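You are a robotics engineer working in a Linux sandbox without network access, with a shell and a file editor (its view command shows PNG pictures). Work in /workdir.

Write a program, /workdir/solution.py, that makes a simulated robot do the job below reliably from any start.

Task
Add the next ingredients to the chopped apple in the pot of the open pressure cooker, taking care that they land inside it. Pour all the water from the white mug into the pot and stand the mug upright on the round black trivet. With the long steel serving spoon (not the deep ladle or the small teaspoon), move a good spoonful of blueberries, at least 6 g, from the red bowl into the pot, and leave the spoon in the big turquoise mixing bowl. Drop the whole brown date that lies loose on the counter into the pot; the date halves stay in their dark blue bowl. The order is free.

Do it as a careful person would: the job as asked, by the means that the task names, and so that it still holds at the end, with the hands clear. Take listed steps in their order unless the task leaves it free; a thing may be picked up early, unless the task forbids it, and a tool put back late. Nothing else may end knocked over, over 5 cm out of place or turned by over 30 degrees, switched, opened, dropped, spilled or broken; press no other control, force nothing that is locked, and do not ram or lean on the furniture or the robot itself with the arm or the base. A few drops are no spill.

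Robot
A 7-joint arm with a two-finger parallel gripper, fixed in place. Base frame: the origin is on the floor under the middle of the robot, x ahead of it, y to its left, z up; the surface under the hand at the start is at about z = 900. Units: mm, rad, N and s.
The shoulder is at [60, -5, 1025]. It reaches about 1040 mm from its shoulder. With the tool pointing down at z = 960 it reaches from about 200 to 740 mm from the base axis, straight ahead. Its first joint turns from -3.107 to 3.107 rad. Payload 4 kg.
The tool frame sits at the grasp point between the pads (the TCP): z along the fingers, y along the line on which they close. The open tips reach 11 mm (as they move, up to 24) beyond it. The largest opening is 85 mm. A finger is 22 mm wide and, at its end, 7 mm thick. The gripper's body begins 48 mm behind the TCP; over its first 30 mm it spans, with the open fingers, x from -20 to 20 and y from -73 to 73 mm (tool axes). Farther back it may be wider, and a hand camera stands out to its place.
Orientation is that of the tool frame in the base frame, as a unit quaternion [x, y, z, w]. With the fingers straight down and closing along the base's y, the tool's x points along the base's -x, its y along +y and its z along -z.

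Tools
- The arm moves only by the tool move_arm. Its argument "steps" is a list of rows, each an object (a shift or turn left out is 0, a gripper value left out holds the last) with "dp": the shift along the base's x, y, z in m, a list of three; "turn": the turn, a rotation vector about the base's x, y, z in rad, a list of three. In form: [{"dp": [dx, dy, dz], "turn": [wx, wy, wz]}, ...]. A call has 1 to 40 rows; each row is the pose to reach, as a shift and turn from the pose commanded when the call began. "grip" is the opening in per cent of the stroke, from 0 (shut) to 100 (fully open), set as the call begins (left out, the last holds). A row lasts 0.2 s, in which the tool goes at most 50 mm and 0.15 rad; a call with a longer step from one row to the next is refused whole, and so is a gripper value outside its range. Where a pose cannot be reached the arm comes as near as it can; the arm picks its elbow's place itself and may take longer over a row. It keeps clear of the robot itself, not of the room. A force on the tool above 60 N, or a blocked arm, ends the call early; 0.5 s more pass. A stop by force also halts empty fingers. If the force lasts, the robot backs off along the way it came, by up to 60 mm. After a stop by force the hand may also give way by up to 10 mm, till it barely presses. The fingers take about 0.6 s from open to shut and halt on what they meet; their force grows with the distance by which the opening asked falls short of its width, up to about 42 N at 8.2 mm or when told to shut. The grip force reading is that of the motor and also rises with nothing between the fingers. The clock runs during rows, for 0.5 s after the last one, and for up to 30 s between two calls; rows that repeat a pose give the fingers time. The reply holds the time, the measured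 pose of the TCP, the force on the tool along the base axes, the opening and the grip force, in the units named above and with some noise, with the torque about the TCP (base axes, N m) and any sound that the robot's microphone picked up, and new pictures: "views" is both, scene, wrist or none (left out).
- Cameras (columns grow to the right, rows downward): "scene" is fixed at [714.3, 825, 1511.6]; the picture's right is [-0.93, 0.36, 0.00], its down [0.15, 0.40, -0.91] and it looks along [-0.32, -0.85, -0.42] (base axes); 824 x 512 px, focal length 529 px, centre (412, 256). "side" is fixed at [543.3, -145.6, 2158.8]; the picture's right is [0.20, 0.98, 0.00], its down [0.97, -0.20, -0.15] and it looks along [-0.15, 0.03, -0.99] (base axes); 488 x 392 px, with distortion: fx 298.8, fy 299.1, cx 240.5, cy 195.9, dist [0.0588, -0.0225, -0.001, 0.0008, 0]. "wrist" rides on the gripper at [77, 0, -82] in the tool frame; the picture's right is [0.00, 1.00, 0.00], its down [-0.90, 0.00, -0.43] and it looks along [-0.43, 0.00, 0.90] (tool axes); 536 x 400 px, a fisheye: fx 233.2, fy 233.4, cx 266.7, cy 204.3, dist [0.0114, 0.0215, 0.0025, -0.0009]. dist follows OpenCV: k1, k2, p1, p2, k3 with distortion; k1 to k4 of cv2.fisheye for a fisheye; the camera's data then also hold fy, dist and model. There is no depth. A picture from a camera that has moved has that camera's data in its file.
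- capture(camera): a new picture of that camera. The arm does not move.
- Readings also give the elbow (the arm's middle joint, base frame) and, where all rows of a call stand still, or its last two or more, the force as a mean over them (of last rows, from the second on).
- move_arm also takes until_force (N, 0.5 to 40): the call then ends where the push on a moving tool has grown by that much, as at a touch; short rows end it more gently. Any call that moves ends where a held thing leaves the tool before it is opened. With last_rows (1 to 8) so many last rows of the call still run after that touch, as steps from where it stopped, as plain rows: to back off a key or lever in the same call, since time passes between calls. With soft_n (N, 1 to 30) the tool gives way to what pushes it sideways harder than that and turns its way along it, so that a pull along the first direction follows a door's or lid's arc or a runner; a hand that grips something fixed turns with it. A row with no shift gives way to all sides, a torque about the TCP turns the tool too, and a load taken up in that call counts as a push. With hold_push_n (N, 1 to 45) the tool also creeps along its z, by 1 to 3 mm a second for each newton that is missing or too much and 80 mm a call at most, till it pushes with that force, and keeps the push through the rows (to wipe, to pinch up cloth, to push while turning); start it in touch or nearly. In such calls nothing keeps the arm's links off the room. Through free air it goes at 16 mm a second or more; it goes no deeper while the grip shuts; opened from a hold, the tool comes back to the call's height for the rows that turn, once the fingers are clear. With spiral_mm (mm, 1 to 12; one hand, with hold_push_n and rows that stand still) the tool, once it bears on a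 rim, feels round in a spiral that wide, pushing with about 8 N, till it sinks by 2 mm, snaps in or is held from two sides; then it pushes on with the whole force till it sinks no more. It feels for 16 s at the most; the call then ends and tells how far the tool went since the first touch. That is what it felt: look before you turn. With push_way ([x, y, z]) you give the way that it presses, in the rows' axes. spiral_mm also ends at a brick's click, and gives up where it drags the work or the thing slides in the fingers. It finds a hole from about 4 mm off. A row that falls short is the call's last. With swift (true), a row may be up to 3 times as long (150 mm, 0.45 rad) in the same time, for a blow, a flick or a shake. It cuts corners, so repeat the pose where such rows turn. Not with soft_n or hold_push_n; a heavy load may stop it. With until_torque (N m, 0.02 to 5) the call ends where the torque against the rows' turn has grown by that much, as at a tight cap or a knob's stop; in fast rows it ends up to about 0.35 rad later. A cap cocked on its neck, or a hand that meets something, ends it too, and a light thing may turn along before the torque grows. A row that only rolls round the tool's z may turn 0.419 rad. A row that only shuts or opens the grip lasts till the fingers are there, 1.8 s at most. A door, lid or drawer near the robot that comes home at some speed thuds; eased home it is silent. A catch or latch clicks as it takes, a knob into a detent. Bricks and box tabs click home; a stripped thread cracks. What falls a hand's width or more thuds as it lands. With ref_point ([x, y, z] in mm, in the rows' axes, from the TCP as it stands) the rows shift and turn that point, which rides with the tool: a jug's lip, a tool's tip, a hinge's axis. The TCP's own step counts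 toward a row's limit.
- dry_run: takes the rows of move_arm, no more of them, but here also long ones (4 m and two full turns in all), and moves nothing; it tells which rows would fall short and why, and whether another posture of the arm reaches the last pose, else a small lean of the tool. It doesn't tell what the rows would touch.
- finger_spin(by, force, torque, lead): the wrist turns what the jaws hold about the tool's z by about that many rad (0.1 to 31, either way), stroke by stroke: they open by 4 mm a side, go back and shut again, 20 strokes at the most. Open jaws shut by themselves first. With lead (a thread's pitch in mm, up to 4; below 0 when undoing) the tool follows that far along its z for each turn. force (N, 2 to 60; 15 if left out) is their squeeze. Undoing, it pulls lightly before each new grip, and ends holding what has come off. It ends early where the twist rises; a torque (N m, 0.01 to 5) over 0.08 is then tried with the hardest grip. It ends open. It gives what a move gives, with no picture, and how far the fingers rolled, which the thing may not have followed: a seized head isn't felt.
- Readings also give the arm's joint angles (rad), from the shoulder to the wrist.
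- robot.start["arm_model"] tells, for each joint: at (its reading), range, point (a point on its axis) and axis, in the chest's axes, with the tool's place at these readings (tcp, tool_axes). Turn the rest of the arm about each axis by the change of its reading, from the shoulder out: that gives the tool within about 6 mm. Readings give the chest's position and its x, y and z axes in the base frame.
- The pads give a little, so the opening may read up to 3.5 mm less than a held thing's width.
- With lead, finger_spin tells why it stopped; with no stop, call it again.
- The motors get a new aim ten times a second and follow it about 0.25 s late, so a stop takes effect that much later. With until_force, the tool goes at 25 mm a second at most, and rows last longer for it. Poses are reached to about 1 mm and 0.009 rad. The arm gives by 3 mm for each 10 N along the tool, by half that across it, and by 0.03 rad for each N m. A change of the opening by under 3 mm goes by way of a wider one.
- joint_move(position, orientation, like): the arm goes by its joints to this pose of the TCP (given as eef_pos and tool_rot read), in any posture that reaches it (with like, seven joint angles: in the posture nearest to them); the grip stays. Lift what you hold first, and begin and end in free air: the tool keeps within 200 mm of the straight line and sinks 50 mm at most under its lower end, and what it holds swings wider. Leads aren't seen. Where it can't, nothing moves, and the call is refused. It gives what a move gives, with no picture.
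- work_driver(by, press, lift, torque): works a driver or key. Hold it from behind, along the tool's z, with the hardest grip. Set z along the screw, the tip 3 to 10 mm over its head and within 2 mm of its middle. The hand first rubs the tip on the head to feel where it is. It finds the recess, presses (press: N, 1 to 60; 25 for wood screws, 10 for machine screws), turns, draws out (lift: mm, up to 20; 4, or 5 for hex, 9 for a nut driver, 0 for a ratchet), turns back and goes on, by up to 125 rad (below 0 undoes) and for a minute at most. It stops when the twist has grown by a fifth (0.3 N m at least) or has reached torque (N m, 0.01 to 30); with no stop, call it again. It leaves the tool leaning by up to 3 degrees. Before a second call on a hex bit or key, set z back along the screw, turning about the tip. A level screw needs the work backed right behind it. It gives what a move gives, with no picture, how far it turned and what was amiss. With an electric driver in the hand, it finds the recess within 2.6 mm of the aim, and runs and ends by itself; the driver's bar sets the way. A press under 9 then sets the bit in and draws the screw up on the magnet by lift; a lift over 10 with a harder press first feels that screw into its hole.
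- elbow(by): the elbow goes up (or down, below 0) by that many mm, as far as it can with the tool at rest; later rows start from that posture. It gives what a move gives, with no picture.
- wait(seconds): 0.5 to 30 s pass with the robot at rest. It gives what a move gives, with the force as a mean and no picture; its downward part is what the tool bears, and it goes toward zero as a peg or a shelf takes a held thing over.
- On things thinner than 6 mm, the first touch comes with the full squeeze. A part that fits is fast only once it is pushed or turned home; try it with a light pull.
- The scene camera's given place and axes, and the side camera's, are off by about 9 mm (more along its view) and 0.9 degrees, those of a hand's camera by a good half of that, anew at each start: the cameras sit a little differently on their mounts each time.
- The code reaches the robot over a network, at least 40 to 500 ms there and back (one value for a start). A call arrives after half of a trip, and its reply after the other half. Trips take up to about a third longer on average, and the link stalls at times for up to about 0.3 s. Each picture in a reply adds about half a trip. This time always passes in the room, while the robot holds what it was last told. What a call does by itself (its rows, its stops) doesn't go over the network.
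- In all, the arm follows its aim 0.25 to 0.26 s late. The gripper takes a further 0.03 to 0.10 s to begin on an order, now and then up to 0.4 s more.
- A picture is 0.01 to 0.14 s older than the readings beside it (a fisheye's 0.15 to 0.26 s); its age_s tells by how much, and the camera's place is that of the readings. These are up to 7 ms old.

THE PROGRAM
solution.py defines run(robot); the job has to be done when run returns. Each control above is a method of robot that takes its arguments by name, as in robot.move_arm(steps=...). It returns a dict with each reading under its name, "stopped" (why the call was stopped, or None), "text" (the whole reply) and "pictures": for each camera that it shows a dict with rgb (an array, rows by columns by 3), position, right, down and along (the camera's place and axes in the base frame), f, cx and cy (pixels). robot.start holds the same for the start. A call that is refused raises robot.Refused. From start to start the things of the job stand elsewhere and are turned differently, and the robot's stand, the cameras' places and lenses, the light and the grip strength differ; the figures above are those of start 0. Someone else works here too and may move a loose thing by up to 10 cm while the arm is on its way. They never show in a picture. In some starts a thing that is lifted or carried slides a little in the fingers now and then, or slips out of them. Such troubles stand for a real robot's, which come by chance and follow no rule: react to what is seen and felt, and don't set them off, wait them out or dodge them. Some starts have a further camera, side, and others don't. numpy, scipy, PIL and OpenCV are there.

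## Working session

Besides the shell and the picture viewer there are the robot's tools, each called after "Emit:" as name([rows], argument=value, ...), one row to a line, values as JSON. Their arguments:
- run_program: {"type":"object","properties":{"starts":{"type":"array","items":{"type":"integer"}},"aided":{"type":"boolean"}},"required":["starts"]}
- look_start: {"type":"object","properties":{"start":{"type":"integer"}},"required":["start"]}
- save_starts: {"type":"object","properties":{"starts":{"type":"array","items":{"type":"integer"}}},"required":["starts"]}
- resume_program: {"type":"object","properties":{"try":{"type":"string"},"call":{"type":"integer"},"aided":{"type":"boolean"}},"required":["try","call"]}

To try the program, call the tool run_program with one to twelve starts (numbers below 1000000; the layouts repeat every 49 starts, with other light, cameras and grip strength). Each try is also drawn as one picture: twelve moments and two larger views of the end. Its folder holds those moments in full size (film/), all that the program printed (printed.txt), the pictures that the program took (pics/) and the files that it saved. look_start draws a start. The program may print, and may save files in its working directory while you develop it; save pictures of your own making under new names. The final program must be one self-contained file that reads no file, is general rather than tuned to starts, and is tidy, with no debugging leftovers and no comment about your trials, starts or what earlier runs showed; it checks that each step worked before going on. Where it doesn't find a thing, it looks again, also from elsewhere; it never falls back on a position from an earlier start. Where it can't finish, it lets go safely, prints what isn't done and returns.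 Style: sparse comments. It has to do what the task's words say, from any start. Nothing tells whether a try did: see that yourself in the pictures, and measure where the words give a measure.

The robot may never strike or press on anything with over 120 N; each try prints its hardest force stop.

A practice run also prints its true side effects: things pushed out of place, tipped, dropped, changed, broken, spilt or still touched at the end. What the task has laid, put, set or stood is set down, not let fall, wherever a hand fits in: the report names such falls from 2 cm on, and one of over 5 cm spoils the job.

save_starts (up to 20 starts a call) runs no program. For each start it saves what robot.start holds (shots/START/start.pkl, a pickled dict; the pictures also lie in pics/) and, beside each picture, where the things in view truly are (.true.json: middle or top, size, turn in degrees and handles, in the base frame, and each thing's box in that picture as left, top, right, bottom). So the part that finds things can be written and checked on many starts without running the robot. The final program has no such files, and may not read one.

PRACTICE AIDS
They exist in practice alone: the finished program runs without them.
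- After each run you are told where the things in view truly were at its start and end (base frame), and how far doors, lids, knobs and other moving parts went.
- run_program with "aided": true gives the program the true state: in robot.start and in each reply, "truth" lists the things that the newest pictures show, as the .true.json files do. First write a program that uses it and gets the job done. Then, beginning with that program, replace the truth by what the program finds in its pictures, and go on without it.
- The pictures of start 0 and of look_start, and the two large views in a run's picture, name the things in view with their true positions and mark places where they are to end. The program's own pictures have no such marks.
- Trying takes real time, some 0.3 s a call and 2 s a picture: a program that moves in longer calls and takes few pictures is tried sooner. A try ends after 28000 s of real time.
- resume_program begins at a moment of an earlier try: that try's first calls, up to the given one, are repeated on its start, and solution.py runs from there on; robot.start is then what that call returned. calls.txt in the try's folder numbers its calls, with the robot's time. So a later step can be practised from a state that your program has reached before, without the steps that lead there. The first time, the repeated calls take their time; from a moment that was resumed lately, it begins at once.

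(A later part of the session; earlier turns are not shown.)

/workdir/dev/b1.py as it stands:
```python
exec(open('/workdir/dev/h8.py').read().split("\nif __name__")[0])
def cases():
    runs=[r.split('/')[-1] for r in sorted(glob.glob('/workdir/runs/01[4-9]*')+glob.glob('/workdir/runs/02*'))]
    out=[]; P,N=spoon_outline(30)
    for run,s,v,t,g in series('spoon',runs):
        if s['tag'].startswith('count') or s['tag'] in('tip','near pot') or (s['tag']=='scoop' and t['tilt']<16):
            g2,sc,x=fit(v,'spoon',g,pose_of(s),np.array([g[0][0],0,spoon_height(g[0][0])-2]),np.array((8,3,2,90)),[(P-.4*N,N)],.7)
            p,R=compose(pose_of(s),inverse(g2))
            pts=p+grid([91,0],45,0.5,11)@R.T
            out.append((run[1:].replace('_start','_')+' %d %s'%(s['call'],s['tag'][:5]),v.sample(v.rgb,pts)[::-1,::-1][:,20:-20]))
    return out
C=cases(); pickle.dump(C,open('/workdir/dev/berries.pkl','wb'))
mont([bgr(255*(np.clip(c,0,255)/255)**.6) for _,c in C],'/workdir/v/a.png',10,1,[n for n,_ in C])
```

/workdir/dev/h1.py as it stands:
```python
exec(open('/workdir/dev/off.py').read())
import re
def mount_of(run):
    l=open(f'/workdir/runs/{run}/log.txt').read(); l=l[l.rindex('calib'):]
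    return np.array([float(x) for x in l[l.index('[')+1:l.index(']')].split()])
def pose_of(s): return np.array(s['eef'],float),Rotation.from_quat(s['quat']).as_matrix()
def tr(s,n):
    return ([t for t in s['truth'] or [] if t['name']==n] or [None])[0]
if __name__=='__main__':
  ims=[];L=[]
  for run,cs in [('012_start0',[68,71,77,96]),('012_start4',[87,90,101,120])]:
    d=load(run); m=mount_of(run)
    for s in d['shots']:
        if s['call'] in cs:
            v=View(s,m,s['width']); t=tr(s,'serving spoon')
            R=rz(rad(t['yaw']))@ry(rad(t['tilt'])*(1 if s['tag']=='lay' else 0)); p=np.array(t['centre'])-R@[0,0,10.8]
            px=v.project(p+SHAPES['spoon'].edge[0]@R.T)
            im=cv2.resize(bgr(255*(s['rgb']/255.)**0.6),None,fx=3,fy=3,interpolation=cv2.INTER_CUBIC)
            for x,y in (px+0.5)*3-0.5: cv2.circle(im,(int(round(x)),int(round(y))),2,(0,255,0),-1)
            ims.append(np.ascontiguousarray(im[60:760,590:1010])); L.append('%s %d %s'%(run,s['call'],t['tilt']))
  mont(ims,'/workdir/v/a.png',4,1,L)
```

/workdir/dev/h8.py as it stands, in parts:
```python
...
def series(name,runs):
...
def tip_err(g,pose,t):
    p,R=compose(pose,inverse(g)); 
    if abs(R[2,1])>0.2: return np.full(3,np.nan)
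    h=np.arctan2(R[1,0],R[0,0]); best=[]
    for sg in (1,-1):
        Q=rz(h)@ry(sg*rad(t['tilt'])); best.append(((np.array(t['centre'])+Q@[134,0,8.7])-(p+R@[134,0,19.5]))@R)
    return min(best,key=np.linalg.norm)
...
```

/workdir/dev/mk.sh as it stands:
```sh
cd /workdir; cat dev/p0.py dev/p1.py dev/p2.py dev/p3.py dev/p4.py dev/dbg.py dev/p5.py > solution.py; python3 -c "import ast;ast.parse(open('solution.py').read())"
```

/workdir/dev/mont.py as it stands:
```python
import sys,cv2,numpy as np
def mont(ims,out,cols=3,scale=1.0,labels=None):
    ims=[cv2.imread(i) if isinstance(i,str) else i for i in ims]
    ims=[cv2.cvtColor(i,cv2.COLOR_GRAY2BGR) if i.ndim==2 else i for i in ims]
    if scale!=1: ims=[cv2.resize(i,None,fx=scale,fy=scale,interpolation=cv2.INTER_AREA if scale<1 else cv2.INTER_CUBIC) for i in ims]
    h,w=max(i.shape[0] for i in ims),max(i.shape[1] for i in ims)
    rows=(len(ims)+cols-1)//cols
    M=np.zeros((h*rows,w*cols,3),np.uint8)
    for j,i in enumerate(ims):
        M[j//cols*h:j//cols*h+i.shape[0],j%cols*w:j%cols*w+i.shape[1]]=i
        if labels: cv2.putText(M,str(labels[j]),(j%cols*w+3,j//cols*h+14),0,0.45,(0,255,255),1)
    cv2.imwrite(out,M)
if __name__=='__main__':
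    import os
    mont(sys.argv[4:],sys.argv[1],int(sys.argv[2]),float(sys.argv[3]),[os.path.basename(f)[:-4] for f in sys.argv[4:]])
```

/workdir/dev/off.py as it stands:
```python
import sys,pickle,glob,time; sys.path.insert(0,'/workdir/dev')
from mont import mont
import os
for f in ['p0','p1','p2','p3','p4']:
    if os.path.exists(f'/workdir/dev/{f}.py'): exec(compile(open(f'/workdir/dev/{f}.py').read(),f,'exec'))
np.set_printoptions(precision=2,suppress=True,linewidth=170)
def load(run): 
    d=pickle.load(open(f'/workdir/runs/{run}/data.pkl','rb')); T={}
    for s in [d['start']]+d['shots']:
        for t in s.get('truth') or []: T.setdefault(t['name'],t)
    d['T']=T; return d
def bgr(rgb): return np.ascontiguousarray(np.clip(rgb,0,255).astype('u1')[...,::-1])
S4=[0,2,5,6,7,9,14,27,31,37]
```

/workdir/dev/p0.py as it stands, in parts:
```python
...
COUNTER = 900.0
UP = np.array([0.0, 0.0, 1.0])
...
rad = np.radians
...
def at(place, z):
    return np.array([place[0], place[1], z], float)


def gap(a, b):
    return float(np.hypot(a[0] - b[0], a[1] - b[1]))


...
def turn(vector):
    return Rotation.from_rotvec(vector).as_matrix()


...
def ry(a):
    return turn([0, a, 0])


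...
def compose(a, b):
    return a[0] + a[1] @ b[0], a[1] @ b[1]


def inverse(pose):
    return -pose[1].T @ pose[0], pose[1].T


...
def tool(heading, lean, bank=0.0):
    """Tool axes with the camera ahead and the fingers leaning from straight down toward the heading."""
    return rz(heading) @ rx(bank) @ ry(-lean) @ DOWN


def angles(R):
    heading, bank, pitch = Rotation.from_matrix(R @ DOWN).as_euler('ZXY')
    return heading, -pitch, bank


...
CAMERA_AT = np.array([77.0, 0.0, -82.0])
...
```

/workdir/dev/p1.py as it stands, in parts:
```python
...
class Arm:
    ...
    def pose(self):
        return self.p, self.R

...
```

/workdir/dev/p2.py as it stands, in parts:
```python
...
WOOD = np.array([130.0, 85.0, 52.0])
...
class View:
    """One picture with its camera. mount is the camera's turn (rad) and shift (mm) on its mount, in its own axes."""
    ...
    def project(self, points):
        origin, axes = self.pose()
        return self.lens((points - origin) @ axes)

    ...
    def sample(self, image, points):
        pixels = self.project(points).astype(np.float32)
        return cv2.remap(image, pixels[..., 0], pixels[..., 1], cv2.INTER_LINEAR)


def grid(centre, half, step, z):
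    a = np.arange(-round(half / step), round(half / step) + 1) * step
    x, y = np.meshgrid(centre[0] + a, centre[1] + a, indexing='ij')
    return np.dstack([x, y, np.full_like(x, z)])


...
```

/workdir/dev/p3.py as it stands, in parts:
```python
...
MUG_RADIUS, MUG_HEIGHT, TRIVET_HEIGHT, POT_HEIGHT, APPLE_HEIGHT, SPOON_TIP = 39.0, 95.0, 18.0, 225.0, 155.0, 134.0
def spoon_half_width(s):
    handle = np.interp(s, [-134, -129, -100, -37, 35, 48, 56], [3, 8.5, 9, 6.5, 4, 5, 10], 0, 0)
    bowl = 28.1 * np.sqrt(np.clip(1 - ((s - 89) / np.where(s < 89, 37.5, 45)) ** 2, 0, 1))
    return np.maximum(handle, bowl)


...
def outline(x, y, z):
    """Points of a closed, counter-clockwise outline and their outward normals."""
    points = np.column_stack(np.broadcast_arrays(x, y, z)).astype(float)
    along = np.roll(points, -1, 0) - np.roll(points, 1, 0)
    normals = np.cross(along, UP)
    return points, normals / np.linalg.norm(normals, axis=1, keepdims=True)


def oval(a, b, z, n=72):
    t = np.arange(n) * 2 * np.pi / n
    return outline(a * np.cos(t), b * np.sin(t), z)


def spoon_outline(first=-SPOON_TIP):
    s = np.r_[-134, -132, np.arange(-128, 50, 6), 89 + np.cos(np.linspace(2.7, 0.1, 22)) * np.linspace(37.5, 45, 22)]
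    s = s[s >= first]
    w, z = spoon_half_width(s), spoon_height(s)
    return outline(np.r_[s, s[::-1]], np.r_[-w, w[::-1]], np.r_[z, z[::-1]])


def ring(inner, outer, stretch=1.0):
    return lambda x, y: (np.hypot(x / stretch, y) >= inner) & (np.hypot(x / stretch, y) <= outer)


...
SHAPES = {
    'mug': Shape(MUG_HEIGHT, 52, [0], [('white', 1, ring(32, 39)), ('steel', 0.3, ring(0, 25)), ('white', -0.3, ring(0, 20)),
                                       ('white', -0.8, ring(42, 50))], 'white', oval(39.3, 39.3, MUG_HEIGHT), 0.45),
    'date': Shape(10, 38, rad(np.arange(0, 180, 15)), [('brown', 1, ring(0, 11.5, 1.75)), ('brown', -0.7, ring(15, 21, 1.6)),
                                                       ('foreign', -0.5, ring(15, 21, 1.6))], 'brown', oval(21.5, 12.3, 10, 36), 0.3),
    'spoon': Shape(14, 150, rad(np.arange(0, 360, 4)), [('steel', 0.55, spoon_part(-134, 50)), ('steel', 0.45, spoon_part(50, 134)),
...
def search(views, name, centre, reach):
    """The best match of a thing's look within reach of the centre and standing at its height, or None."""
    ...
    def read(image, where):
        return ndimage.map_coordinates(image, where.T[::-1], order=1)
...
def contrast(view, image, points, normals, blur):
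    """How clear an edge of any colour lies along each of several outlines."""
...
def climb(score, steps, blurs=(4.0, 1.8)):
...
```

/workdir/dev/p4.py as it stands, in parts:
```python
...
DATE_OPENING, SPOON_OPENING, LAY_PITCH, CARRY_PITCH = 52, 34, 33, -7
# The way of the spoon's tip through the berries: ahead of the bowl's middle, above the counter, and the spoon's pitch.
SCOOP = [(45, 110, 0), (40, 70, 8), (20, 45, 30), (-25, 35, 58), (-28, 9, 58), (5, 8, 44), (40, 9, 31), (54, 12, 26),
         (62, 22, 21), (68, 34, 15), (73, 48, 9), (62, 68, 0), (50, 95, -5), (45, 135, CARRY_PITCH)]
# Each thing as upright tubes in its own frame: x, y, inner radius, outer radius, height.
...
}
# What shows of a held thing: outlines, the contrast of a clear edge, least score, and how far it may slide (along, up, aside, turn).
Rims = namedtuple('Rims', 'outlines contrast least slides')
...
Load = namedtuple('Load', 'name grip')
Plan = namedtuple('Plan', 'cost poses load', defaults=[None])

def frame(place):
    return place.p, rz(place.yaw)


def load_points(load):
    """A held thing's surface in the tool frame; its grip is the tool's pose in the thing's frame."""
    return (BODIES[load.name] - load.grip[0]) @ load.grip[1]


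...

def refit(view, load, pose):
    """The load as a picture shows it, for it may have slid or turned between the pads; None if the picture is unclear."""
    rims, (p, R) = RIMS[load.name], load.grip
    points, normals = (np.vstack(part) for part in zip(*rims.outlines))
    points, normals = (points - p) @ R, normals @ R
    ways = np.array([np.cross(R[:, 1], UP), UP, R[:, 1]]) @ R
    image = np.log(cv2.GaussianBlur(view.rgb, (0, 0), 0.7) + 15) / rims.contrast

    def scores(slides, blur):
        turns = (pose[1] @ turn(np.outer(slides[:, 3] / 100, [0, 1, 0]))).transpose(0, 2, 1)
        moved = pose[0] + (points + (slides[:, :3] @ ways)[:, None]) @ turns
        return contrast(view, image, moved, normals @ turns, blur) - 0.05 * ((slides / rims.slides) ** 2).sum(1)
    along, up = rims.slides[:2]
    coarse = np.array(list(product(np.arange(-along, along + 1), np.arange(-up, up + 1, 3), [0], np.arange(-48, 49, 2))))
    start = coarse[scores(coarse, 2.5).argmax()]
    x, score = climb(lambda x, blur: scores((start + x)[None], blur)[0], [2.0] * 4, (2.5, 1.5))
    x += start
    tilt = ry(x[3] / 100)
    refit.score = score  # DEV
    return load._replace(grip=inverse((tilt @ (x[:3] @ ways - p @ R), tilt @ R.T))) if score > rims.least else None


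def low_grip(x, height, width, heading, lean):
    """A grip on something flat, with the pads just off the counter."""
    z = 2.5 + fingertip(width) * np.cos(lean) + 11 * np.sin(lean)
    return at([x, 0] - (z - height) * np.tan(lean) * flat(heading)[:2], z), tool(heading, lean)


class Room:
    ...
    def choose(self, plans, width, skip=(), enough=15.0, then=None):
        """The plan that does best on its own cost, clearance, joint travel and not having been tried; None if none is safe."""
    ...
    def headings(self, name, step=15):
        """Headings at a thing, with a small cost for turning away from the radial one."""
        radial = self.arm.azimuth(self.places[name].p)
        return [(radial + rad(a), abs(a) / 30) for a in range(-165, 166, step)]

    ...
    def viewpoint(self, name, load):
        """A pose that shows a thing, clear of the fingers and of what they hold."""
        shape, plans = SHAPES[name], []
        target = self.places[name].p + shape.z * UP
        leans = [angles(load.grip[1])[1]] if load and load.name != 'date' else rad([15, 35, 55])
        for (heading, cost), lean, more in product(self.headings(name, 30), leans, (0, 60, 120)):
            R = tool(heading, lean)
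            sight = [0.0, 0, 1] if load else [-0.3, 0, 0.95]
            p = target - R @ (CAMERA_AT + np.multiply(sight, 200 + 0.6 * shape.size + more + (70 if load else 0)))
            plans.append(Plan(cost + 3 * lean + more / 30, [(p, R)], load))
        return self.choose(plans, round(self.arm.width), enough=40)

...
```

View /workdir/v/a.png

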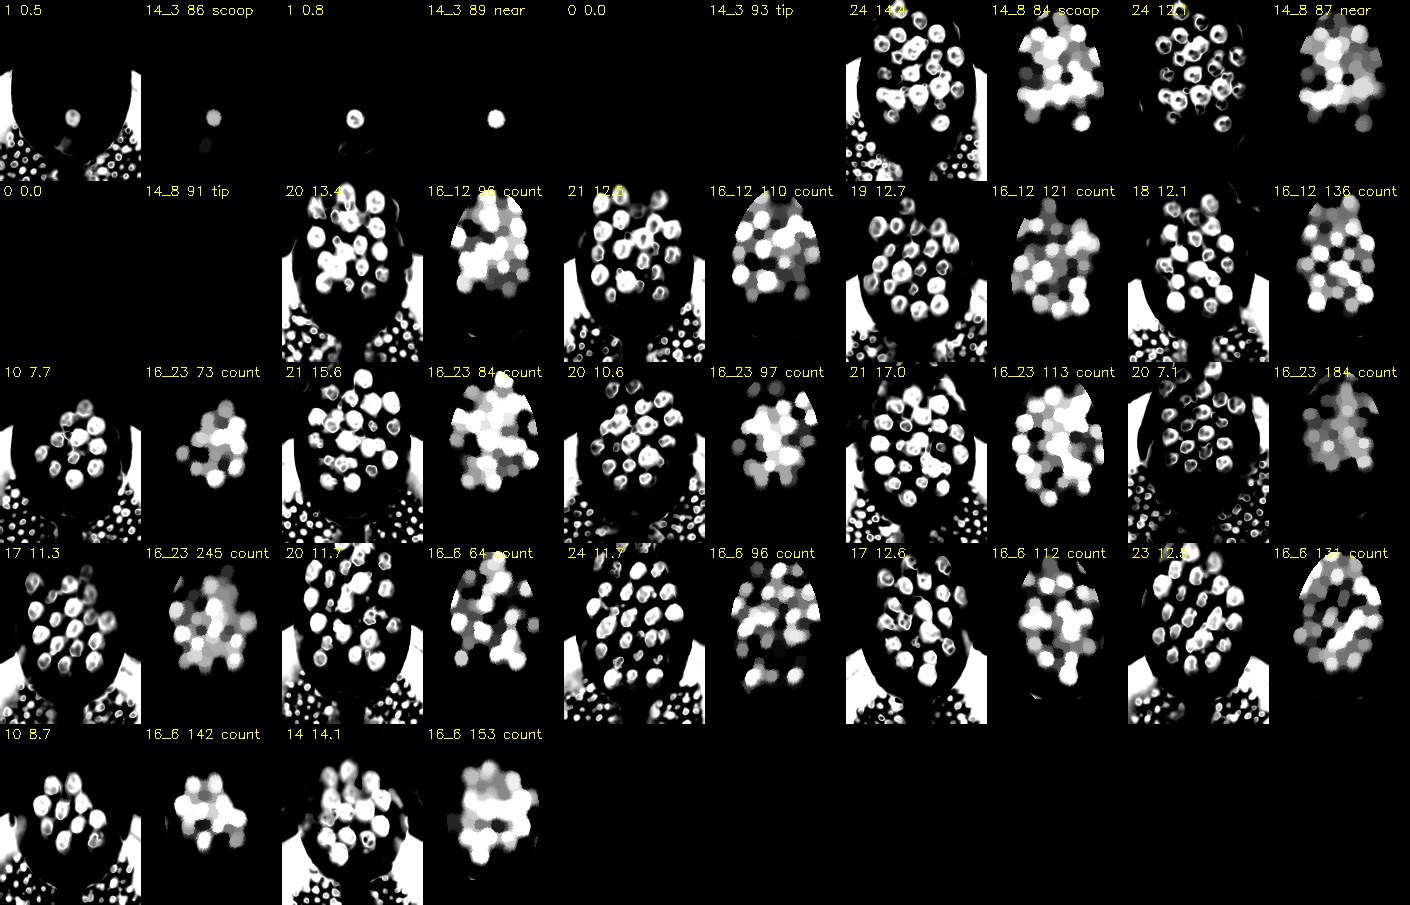

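```bash
cd /workdir; sed -i 's/grid(\[91,0\],45,0.5,11)/grid([91,0],45,0.5,17)/' dev/b1.py; python3 dev/b1.py; cat > dev/b2.py <<'E'
exec(open('/workdir/dev/off.py').read())
C=pickle.load(open('/workdir/dev/berries.pkl','rb'))
true=[1,1,0,24,24,0,20,21,19,18,10,21,20,21,20,17,20,24,17,23,10,14]
S,Y=np.meshgrid(91+np.arange(45,-45.1,-.5),np.arange(35,-35.1,-.5),indexing='ij')
inside=(np.abs(Y)<spoon_half_width(S*1.0)-3)&(S>58)&(S<132)
def count(c,gain=1,thr=0.25,rr=7.5,lo=18):
    c=cv2.GaussianBlur(c*gain,(0,0),1.2); r,g,b=np.moveaxis(c,-1,0)
    m=np.clip((np.minimum(r,b)+6)/(g+6)-1.05,0,0.15)/0.15*np.clip((c.mean(-1)-lo)/20,0,1)*inside
    m=cv2.GaussianBlur(m.astype('f4'),(0,0),4); pts=[]
    peaks=np.argwhere((m==ndimage.maximum_filter(m,rr))&(m>thr))
    return peaks
ims=[];L=[]
print(true)
for kw in [dict(rr=9),dict(rr=7),dict(rr=11),dict(rr=9,thr=.15),dict(rr=9,thr=.2,lo=15),dict(rr=9,thr=.2,gain=1.4),dict(rr=9,thr=.2,gain=.75),dict(rr=9,thr=.2)]:
    print([len(count(c,**kw)) for n,c in C],kw)
for (n,c),t in zip(C,true):
    im=bgr(255*(np.clip(c,0,255)/255)**.6)
    for i,j in count(c,rr=9,thr=.2): cv2.circle(im,(int(j),int(i)),2,(0,255,0),-1)
    ims.append(im); L.append(str(t))
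mont(ims,'/workdir/v/a.png',8,1.3,L)
E
python3 dev/b2.py
```

```text
[1, 1, 0, 24, 24, 0, 20, 21, 19, 18, 10, 21, 20, 21, 20, 17, 20, 24, 17, 23, 10, 14]
[1, 1, 0, 14, 15, 0, 14, 17, 18, 18, 11, 18, 15, 19, 16, 15, 19, 21, 17, 20, 10, 11] {'rr': 9}
[1, 1, 0, 14, 15, 0, 14, 17, 19, 18, 11, 18, 15, 19, 16, 16, 19, 21, 17, 20, 10, 12] {'rr': 7}
[1, 1, 0, 14, 14, 0, 14, 16, 18, 16, 11, 18, 15, 19, 14, 15, 19, 21, 17, 20, 10, 11] {'rr': 11}
[2, 1, 0, 14, 15, 0, 14, 17, 18, 18, 11, 18, 15, 20, 19, 16, 19, 22, 18, 20, 11, 13] {'rr': 9, 'thr': 0.15}
[2, 1, 0, 14, 14, 0, 14, 16, 16, 16, 10, 18, 15, 20, 18, 15, 19, 22, 18, 20, 11, 14] {'rr': 9, 'thr': 0.2, 'lo': 15}
[2, 3, 0, 14, 14, 0, 14, 14, 13, 19, 10, 18, 17, 19, 17, 12, 20, 24, 18, 20, 9, 13] {'rr': 9, 'thr': 0.2, 'gain': 1.4}
[1, 1, 0, 13, 11, 0, 15, 16, 19, 18, 11, 17, 14, 19, 11, 16, 19, 19, 18, 19, 10, 13] {'rr': 9, 'thr': 0.2, 'gain': 0.75}
[1, 1, 0, 14, 15, 0, 14, 17, 18, 18, 11, 18, 15, 20, 17, 15, 19, 22, 18, 20, 11, 12] {'rr': 9, 'thr': 0.2}
```

View /workdir/v/a.png

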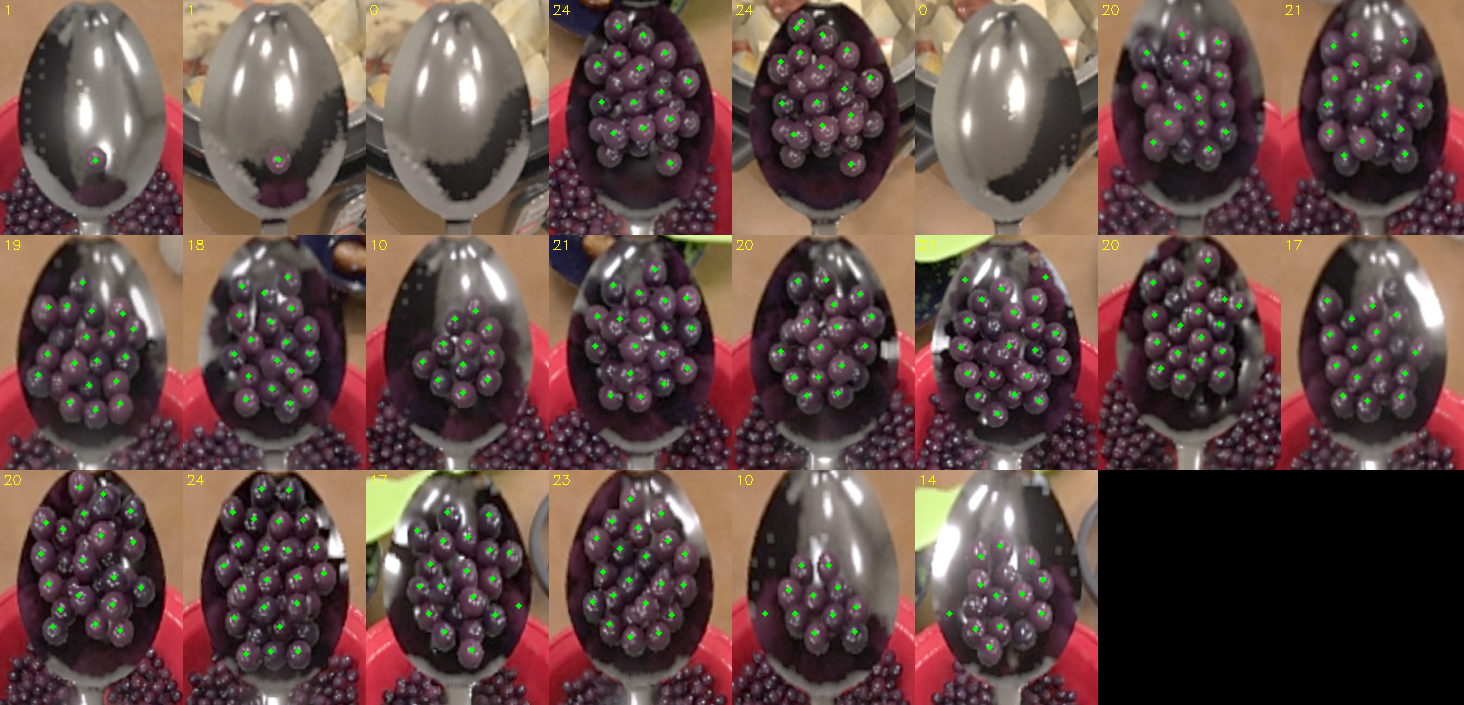

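```bash
cd /workdir; cat > dev/b3.py <<'E'
exec(open('/workdir/dev/b2.py').read().split('def count')[0])
def count(c,gain=1,thr=0.3,d=8,lo=18,span=20,sg=4,cast=(1,1,1)):
    c=cv2.GaussianBlur((c*gain*cast).astype('f4'),(0,0),1.2); r,g,b=np.moveaxis(c,-1,0)
    m=np.clip((np.minimum(r,b)+6)/(g+6)-1.05,0,0.15)/0.15*np.clip((c.mean(-1)-lo)/span,0,1)*inside
    m=cv2.GaussianBlur(m.astype('f4'),(0,0),sg); n=0
    while m.max()>thr:
        i,j=np.unravel_index(m.argmax(),m.shape); cv2.circle(m,(int(j),int(i)),int(2*d),0,-1); n+=1
    return n
print(true)
for kw in [dict(),dict(d=7.5),dict(d=7),dict(d=7.5,thr=.25),dict(d=7.5,thr=.35),dict(d=7.5,gain=1.3),dict(d=7.5,gain=.77),dict(d=7.5,cast=(1,1,.85)),dict(d=7.5,cast=(1,1,1.15)),dict(d=7.5,cast=(1,.92,1))]:
    print([count(c,**kw) for n,c in C],kw)
E
python3 dev/b3.py
```

```text
[1, 1, 0, 24, 24, 0, 20, 21, 19, 18, 10, 21, 20, 21, 20, 17, 20, 24, 17, 23, 10, 14]
[1, 1, 0, 20, 16, 0, 18, 18, 20, 18, 11, 19, 15, 21, 11, 17, 19, 23, 18, 21, 10, 15] {}
[1, 1, 0, 20, 16, 0, 19, 19, 20, 18, 11, 21, 16, 22, 11, 17, 21, 24, 19, 21, 10, 15] {'d': 7.5}
[1, 1, 0, 22, 17, 0, 21, 21, 20, 19, 11, 22, 16, 22, 11, 17, 21, 25, 19, 22, 10, 17] {'d': 7}
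[1, 1, 0, 21, 20, 0, 19, 20, 20, 18, 11, 21, 17, 25, 16, 17, 22, 25, 19, 21, 10, 15] {'d': 7.5, 'thr': 0.25}
[1, 1, 0, 19, 15, 0, 19, 19, 19, 18, 11, 18, 14, 22, 11, 16, 20, 21, 18, 21, 10, 15] {'d': 7.5, 'thr': 0.35}
[2, 1, 0, 23, 21, 0, 21, 23, 23, 18, 11, 21, 20, 24, 18, 19, 22, 27, 20, 21, 11, 18] {'d': 7.5, 'gain': 1.3}
[1, 1, 0, 16, 11, 0, 16, 15, 14, 18, 11, 15, 13, 22, 9, 15, 20, 18, 18, 19, 10, 14] {'d': 7.5, 'gain': 0.77}
[0, 0, 0, 6, 5, 0, 7, 7, 1, 7, 3, 10, 3, 9, 0, 0, 7, 4, 5, 2, 1, 7] {'d': 7.5, 'cast': (1, 1, 0.85)}
[2, 1, 0, 22, 22, 0, 20, 20, 20, 18, 12, 21, 19, 25, 20, 20, 23, 26, 19, 22, 11, 22] {'d': 7.5, 'cast': (1, 1, 1.15)}
[1, 1, 0, 21, 21, 0, 20, 20, 21, 18, 13, 22, 19, 25, 19, 21, 23, 25, 19, 24, 11, 23] {'d': 7.5, 'cast': (1, 0.92, 1)}
```

```bash
cd /workdir; cat > dev/b3.py <<'E'
exec(open('/workdir/dev/b2.py').read().split('def count')[0])
def count(c,gain=1,thr=0.25,d=8,lo=18,span=20,sg=4,cast=(1,1,1),p0=1.12,p1=.15):
    c=cv2.GaussianBlur((c*gain*cast).astype('f4'),(0,0),1.2); r,g,b=np.moveaxis(c,-1,0)
    m=np.clip((np.sqrt((r+6)*(b+6))/(g+6)-p0)/p1,0,1)*np.clip((c.mean(-1)-lo)/span,0,1)*inside
    m=cv2.GaussianBlur(m.astype('f4'),(0,0),sg); n=0
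    while m.max()>thr:
        i,j=np.unravel_index(m.argmax(),m.shape); cv2.circle(m,(int(j),int(i)),int(2*d),0,-1); n+=1
    return n
print(true)
for b in [dict(),dict(p0=1.08),dict(p0=1.1,lo=20)]:
  for kw in [dict(),dict(gain=1.3),dict(gain=.77),dict(cast=(1,1,.85)),dict(cast=(1,1,1.15)),dict(cast=(1,.92,1))]:
    print([count(c,**kw,**b) for n,c in C],kw,b)
E
python3 dev/b3.py
```

```text
[1, 1, 0, 24, 24, 0, 20, 21, 19, 18, 10, 21, 20, 21, 20, 17, 20, 24, 17, 23, 10, 14]
[1, 1, 0, 21, 19, 0, 19, 19, 16, 16, 11, 18, 14, 22, 16, 15, 19, 20, 17, 21, 10, 17] {} {}
[2, 2, 0, 20, 21, 0, 21, 22, 20, 18, 12, 21, 17, 25, 18, 18, 22, 26, 20, 23, 11, 18] {'gain': 1.3} {}
[1, 1, 0, 16, 16, 0, 13, 13, 13, 13, 9, 14, 13, 19, 11, 15, 15, 16, 14, 17, 9, 14] {'gain': 0.77} {}
[1, 1, 0, 14, 15, 0, 14, 14, 13, 11, 5, 15, 10, 19, 9, 13, 13, 15, 12, 15, 9, 12] {'cast': (1, 1, 0.85)} {}
[2, 1, 0, 22, 21, 0, 18, 19, 20, 18, 11, 19, 18, 24, 20, 18, 21, 26, 20, 21, 11, 17] {'cast': (1, 1, 1.15)} {}
[1, 1, 0, 21, 22, 0, 18, 19, 20, 18, 11, 19, 17, 23, 21, 18, 20, 26, 19, 21, 10, 20] {'cast': (1, 0.92, 1)} {}
[1, 1, 0, 21, 20, 0, 18, 18, 20, 18, 11, 19, 17, 22, 17, 17, 20, 25, 19, 20, 10, 16] {} {'p0': 1.08}
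[2, 2, 0, 22, 21, 0, 19, 22, 20, 18, 13, 21, 19, 24, 20, 19, 21, 26, 20, 21, 12, 20] {'gain': 1.3} {'p0': 1.08}
[1, 1, 0, 17, 18, 0, 15, 16, 14, 17, 11, 16, 15, 22, 15, 15, 18, 19, 18, 19, 10, 15] {'gain': 0.77} {'p0': 1.08}
[1, 1, 0, 18, 17, 0, 15, 14, 13, 13, 9, 15, 14, 20, 11, 14, 16, 16, 15, 18, 9, 15] {'cast': (1, 1, 0.85)} {'p0': 1.08}
[2, 2, 0, 22, 22, 0, 19, 19, 20, 18, 12, 20, 19, 25, 23, 21, 21, 26, 20, 23, 11, 22] {'cast': (1, 1, 1.15)} {'p0': 1.08}
[2, 2, 0, 22, 22, 0, 19, 19, 20, 18, 16, 20, 19, 27, 23, 21, 22, 26, 19, 22, 14, 25] {'cast': (1, 0.92, 1)} {'p0': 1.08}
[1, 1, 0, 19, 19, 0, 18, 18, 16, 18, 11, 17, 16, 22, 16, 16, 19, 22, 18, 20, 10, 17] {} {'p0': 1.1, 'lo': 20}
[2, 1, 0, 20, 20, 0, 19, 20, 20, 18, 11, 21, 18, 24, 18, 19, 21, 26, 20, 22, 11, 19] {'gain': 1.3} {'p0': 1.1, 'lo': 20}
[1, 1, 0, 16, 16, 0, 13, 13, 13, 14, 9, 13, 13, 19, 11, 15, 16, 16, 15, 18, 9, 14] {'gain': 0.77} {'p0': 1.1, 'lo': 20}
[1, 1, 0, 14, 15, 0, 13, 13, 13, 12, 6, 15, 11, 19, 10, 13, 13, 15, 12, 17, 9, 13] {'cast': (1, 1, 0.85)} {'p0': 1.1, 'lo': 20}
[1, 1, 0, 22, 22, 0, 18, 19, 20, 18, 11, 19, 18, 24, 21, 18, 21, 26, 19, 21, 10, 20] {'cast': (1, 1, 1.15)} {'p0': 1.1, 'lo': 20}
[1, 1, 0, 20, 22, 0, 18, 19, 20, 18, 12, 19, 18, 23, 20, 18, 20, 25, 19, 21, 10, 19] {'cast': (1, 0.92, 1)} {'p0': 1.1, 'lo': 20}
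```

```bash
cd /workdir; sed -n '/#139 /,/#150 /p' runs/016_start12/log.txt | sed -E 's/, /,/g; s/ q\[[^]]*\]//' | cut -c1-260
cat > dev/d1.py <<'E'
exec(open('/workdir/dev/h1.py').read().split("if __name__")[0])
import sys
base=SHAPES['date']
alts={'now':base.areas,'f1':[('brown', 1, ring(0, 11.5, 1.75)), ('brown', -0.7, ring(15, 21, 1.6)),('foreign', -1, ring(15, 21, 1.6))]}
for run in sys.argv[1:]:
    d=load(run); m=mount_of(run); V=[View(s,m,s['width']) for s in d['shots'][:11]]; t=d['T']['date']['centre']
    o=[]
    for k,a in alts.items():
        SHAPES['date']=base._replace(areas=a,least=0)
        b=search(V,'date',np.array([60,0,COUNTER]),800)
        W=[]
        for s in d['shots'][:11]:
            v=View(s,m,s['width']); px=v.project(at(t,910)+oval(26,26,0)[0]); 
            if (v.pose()[1][:,2]@(at(t,910)-v.pose()[0]))>0:
                rgb=v.rgb.copy(); cv2.fillConvexPoly(rgb,cv2.convexHull(px.astype(np.int32)),WOOD.tolist()); v.rgb=rgb
            W.append(v)
        c=search(W,'date',np.array([60,0,COUNTER]),800)
        near=min(d['T'].values(),key=lambda q:gap(q['centre'],c.p))
        o.append('%s: %.2f (err %.0f) 2nd %.2f %s'%(k,b.score,gap(b.p,t),c.score,near['name']))
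    print(run,' | '.join(o))
E
python3 dev/d1.py 012_start0 012_start4 014_start3 014_start8 016_start12 016_start6 016_start23 009_start9 007_start7
```

```text
  #139 move t280 p[576.3,275.8,1015.2] h127 l39 b0 F[0.7,0.4,-1.6] M[-0.07,-0.06,-0.03] w9.9 f45.0 
SEEN near red bowl red bowl [525.5 344.7 900. ] yaw 0 score 0.73 err [ 2.5 -1.3] dyaw 90
HELD near red bowl spoon score 0.86 slide 4.1  | [ 0.  1. -3.] dtilt 2 | [-0. -0. -4.] dtilt 1
  #141 move t283 p[583.1,268.7,1017.5] h127 l10 b-0 F[0.5,0.1,-1.2] M[-0.05,-0.05,-0.02] w9.9 f44.8 
SEEN scoop red bowl [524.6 344.9 900. ] yaw 0 score 0.82 err [ 1.6 -1.1] dyaw 90
HELD scoop spoon score 0.79 slide 10.0  | [ 1. -1. -3.] dtilt -1 | [-3.  3. -5.] dtilt 2
  #143 move t286 p[577.0,274.2,1047.2] h127 l-22 b-0 F[0.4,0.8,-0.8] M[-0.02,-0.06,-0.01] w9.9 f44.9 
SEEN scoop red bowl [525.2 350.2 900. ] yaw 0 score 0.43 err [2.2 4.2] dyaw 90
  #145 move t288 p[580.4,271.6,1019.4] h127 l-21 b0 F[0.7,0.4,0.2] M[0.03,0.07,-0.02] w0.1 f24.8 
TROUBLE the spoon slipped out
  #147 move t290 p[579.8,271.7,1019.2] h127 l-21 b0 F[-0.1,0.0,-0.3] M[0.01,0.02,0.0] w34.0 f0.0 
  #148 move t294 p[575.9,277.9,1016.7] h127 l36 b0 F[-0.4,-0.3,0.5] M[-0.03,0.0,0.02] w34.0 f0.2 
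  #149 move t295 p[575.8,278.0,1016.8] h127 l36 b0 F[0.3,0.5,-0.5] M[-0.02,0.01,0.01] w34.0 f0.0 
  #150 move t296 p[575.8,278.0,1036.2] h127 l36 b-0 F[0.2,-0.1,-0.5] M[0.0,-0.06,-0.04] w34.0 f0.1 
012_start0 now: 0.56 (err 1) 2nd 0.40 apple | f1: 0.53 (err 1) 2nd 0.18 apple
012_start4 now: 0.61 (err 0) 2nd 0.24 apple | f1: 0.58 (err 0) 2nd 0.16 dial
014_start3 now: 0.66 (err 1) 2nd 0.40 blueberry bowl | f1: 0.61 (err 1) 2nd 0.18 blueberry bowl
014_start8 now: 0.53 (err 3) 2nd 0.39 apple | f1: 0.43 (err 3) 2nd 0.17 apple
016_start12 now: 0.73 (err 1) 2nd 0.18 dial | f1: 0.68 (err 1) 2nd 0.18 dial
016_start6 now: 0.72 (err 1) 2nd 0.35 apple | f1: 0.71 (err 1) 2nd 0.17 dial
016_start23 now: 0.64 (err 1) 2nd 0.41 apple | f1: 0.63 (err 1) 2nd 0.20 apple
009_start9 now: 0.62 (err 4) 2nd 0.20 dial | f1: 0.62 (err 4) 2nd 0.19 dial
007_start7 now: 0.57 (err 3) 2nd 0.41 blueberry bowl | f1: 0.51 (err 3) 2nd 0.18 blueberry bowl
```

```bash
cd /workdir; cp dev/p3.py dev/p4.py dev/p5.py dev/old/; python3 - <<'E'
import re
def sub(path, old, new, n=1):
    s=open(path).read(); assert s.count(old)>=1, (path, old); open(path,'w').write(s.replace(old,new) if n==0 else s.replace(old,new,n))
# p2: berry tone is computed in p4 (berries_on); p3: date pattern, inset outline
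sub('dev/p3.py', "('foreign', -0.5, ring(15, 21, 1.6))]", "('foreign', -1, ring(15, 21, 1.6))]")
sub('dev/p3.py', "def spoon_outline(first=-SPOON_TIP):", "def spoon_outline(first=-SPOON_TIP, inset=0.0):")
sub('dev/p3.py', "    return outline(np.r_[s, s[::-1]], np.r_[-w, w[::-1]], np.r_[z, z[::-1]])",
 "    points, normals = outline(np.r_[s, s[::-1]], np.r_[-w, w[::-1]], np.r_[z, z[::-1]])\n    return points - inset * normals, normals")
s=open('dev/p3.py').read()
s+='''

def count_berries(view, spoon):
    """How many berries show in the bowl of a spoon with this pose. Their mirror images in the steel are darker."""
    points = grid([91, 0], 45, 0.5, 17)
    s, y, _ = np.moveaxis(points, -1, 0)
    rgb = cv2.GaussianBlur(view.sample(view.rgb, spoon[0] + points @ spoon[1].T), (0, 0), 1.2)
    r, g, b = np.moveaxis(rgb + 6, -1, 0)
    purple = np.clip((np.sqrt(r * b) / g - 1.1) / 0.15, 0, 1) * np.clip(rgb.mean(-1) / 20 - 1, 0, 1)
    purple = cv2.GaussianBlur(purple * ((np.abs(y) < spoon_half_width(s) - 3) & (s > 58) & (s < 132)), (0, 0), 4)
    count = 0
    while purple.max() > 0.25:
        cv2.circle(purple, cv2.minMaxLoc(purple)[3], 16, 0, -1)
        count += 1
    return count
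'''
open('dev/p3.py','w').write(s)
# p4
sub('dev/p4.py', """SCOOP = [(45, 110, 0), (40, 70, 8), (20, 45, 30), (-25, 35, 58), (-28, 9, 58), (5, 8, 44), (40, 9, 31), (54, 12, 26),
         (62, 22, 21), (68, 34, 15), (73, 48, 9), (62, 68, 0), (50, 95, -5), (45, 135, CARRY_PITCH)]""",
"""SCOOP = [(45, 110, 0), (40, 70, 8), (20, 45, 30), (-25, 35, 58), (-28, 12, 58), (5, 11, 44), (40, 12, 31), (54, 15, 26),
         (62, 24, 21), (68, 35, 15), (73, 48, 9), (62, 68, 0), (50, 95, -5), (45, 135, CARRY_PITCH)]""")
s=open('dev/p4.py').read()
a=s.index("# What shows of a held thing"); b=s.index("Plan = namedtuple")
s=s[:a]+'''# What shows of a held thing: its outlines, the contrast of a clear edge, the least score,
# how far under the TCP the pads hold it, and how far it may slide (along, up, aside, turn).
Rims = namedtuple('Rims', 'outlines contrast least depth slides')
RIMS = {'spoon': Rims([spoon_outline(30, 0.4)], 0.7, 0.45, 15, (8, 3, 2, 90)),
        'mug': Rims([oval(r, r, z, 36) for r, z in ((39.3, 95), (36.3, 95), (35, 6))], 0.25, 0.6, 0, (9, 21, 2, 25))}
# A held thing, with the tool's pose in the thing's frame, now and as it was taken.
Load = namedtuple('Load', 'name grip first', defaults=[None])
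'''+s[b:]
s=s.replace('''    """A held thing's surface in the tool frame; its grip is the tool's pose in the thing's frame."""''','''    """A held thing's surface in the tool frame."""''')
a=s.index("def refit("); b=s.index("def low_grip")
s=s[:a]+'''def refit(view, load, pose):
    """The load as a picture shows it, for it may have slid or turned between the pads; None if the picture is unclear."""
    rims, (p, R) = RIMS[load.name], load.first
    pivot = p - rims.depth * UP
    points, normals = (np.vstack(part) for part in zip(*rims.outlines))
    points, normals, axle = (points - pivot) @ R, normals @ R, (pivot - p) @ R
    ways = np.array([np.cross(R[:, 1], UP), UP, R[:, 1]]) @ R
    image = np.log(cv2.GaussianBlur(view.rgb, (0, 0), 0.7) + 15) / rims.contrast

    def scores(slides, blur):
        turns = (pose[1] @ turn(np.outer(slides[:, 3] / 100, [0, 1, 0]))).transpose(0, 2, 1)
        moved = pose[0] + pose[1] @ axle + (points + (slides[:, :3] @ ways)[:, None]) @ turns
        return contrast(view, image, moved, normals @ turns, blur) - 0.05 * ((slides / rims.slides) ** 2).sum(1)
    along, up = rims.slides[:2]
    coarse = np.array(list(product(np.arange(-along, along + 1), np.arange(-up, up + 1, 3), [0], np.arange(-64, 33, 2))))
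    start = coarse[scores(coarse, 2.5).argmax()]
    x, score = climb(lambda x, blur: scores((start + x)[None], blur)[0], [2.0] * 4, (2.5, 1.5))
    x += start
    tilt = ry(x[3] / 100)
    grip = inverse((axle + tilt @ (x[:3] @ ways - pivot @ R), tilt @ R.T))
    refit.score = score  # DEV
    return load._replace(grip=grip) if score > rims.least else None


'''+s[b:]
old=s[s.index("        leans = [angles(load.grip[1])[1]] if load"):s.index("        return self.choose(plans, round(self.arm.width), enough=40)")]
s=s.replace(old,'''        bulky = load and load.name in RIMS
        leans = [angles(load.grip[1])[1]] if bulky else rad([15, 35, 55])
        sights = [(-0.1, -0.55, 0.83), (-0.1, 0.55, 0.83)] if bulky else [(-0.3, 0, 0.95)]
        for (heading, cost), lean, sight, more in product(self.headings(name, 30), leans, sights, (0, 60, 120)):
            R = tool(heading, lean)
            p = target - R @ (CAMERA_AT + np.multiply(sight, 200 + 0.6 * shape.size + more + (110 if bulky else 0)))
            plans.append(Plan(cost + 3 * lean + more / 30, [(p, R)], load))
''')
open('dev/p4.py','w').write(s)
E
cat > dev/h11.py <<'E'
exec(open('/workdir/dev/h8.py').read().split("\nif __name__")[0])
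runs=[r.split('/')[-1] for r in sorted(glob.glob('/workdir/runs/01[4-9]*')+glob.glob('/workdir/runs/02*'))] if len(sys.argv)<2 else sys.argv[1:]
o=[];c=[]
for run,s,v,t,g in series('spoon',runs):
    if s['tag']=='scoop' and t['tilt']>20: continue
    L=refit(v,Load('spoon',g,g),pose_of(s)); o.append(np.linalg.norm(tip_err(L.grip,pose_of(s),t)) if L else -1)
    if s['tag'].startswith('count') or s['tag'] in('tip','near pot') or (s['tag']=='scoop' and t['tilt']<16): c.append(count_berries(v,compose(pose_of(s),inverse(L.grip))))
print(np.nanpercentile(o,[0,50,90,97,100]),c)
for run,s,v,t,g in series('mug',runs):
    L=refit(v,Load('mug',g,g),pose_of(s)); e=None
    if L: p,R=compose(pose_of(s),inverse(L.grip)); e=(np.array(t['centre'])-p-R@[19,0,47.5]).round(0),round(t['tilt']-np.degrees(np.arccos(R[2,2])))
    print(run,s['call'],s['tag'],'%.2f'%refit.score,e)
E
python3 dev/h11.py
```

```text
[0.23 2.56 4.94 6.97 7.89] [1, 1, 0, 18, 19, 0, 16, 18, 16, 18, 11, 17, 16, 22, 16, 16, 19, 22, 18, 20, 10, 16]
014_start3 124 take mug 0.73 (array([ 2.,  1., -2.]), 0)
014_start3 127 near pot 0.74 (array([-0.,  1.,  1.]), -2)
014_start3 133 pour 0.86 (array([-1., -3.,  1.]), -1)
014_start3 140 near trivet 0.81 (array([ 1.,  3., -3.]), 1)
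014_start3 142 stand 0.85 (array([ 1.,  3., -1.]), 2)
014_start3 144 stand 0.81 (array([ 1.,  3., -3.]), 0)
014_start8 121 take mug 0.64 (array([ 0., -0., -2.]), -3)
014_start8 124 near pot 0.70 (array([-2.,  0., -3.]), -1)
014_start8 130 pour 0.82 (array([-0.,  1., -1.]), 0)
014_start8 137 near trivet 0.87 (array([-1., -0.,  0.]), -1)
014_start8 139 stand 0.85 (array([-1.,  0., -0.]), -1)
014_start8 141 stand 0.84 (array([-1.,  1.,  0.]), -1)
```

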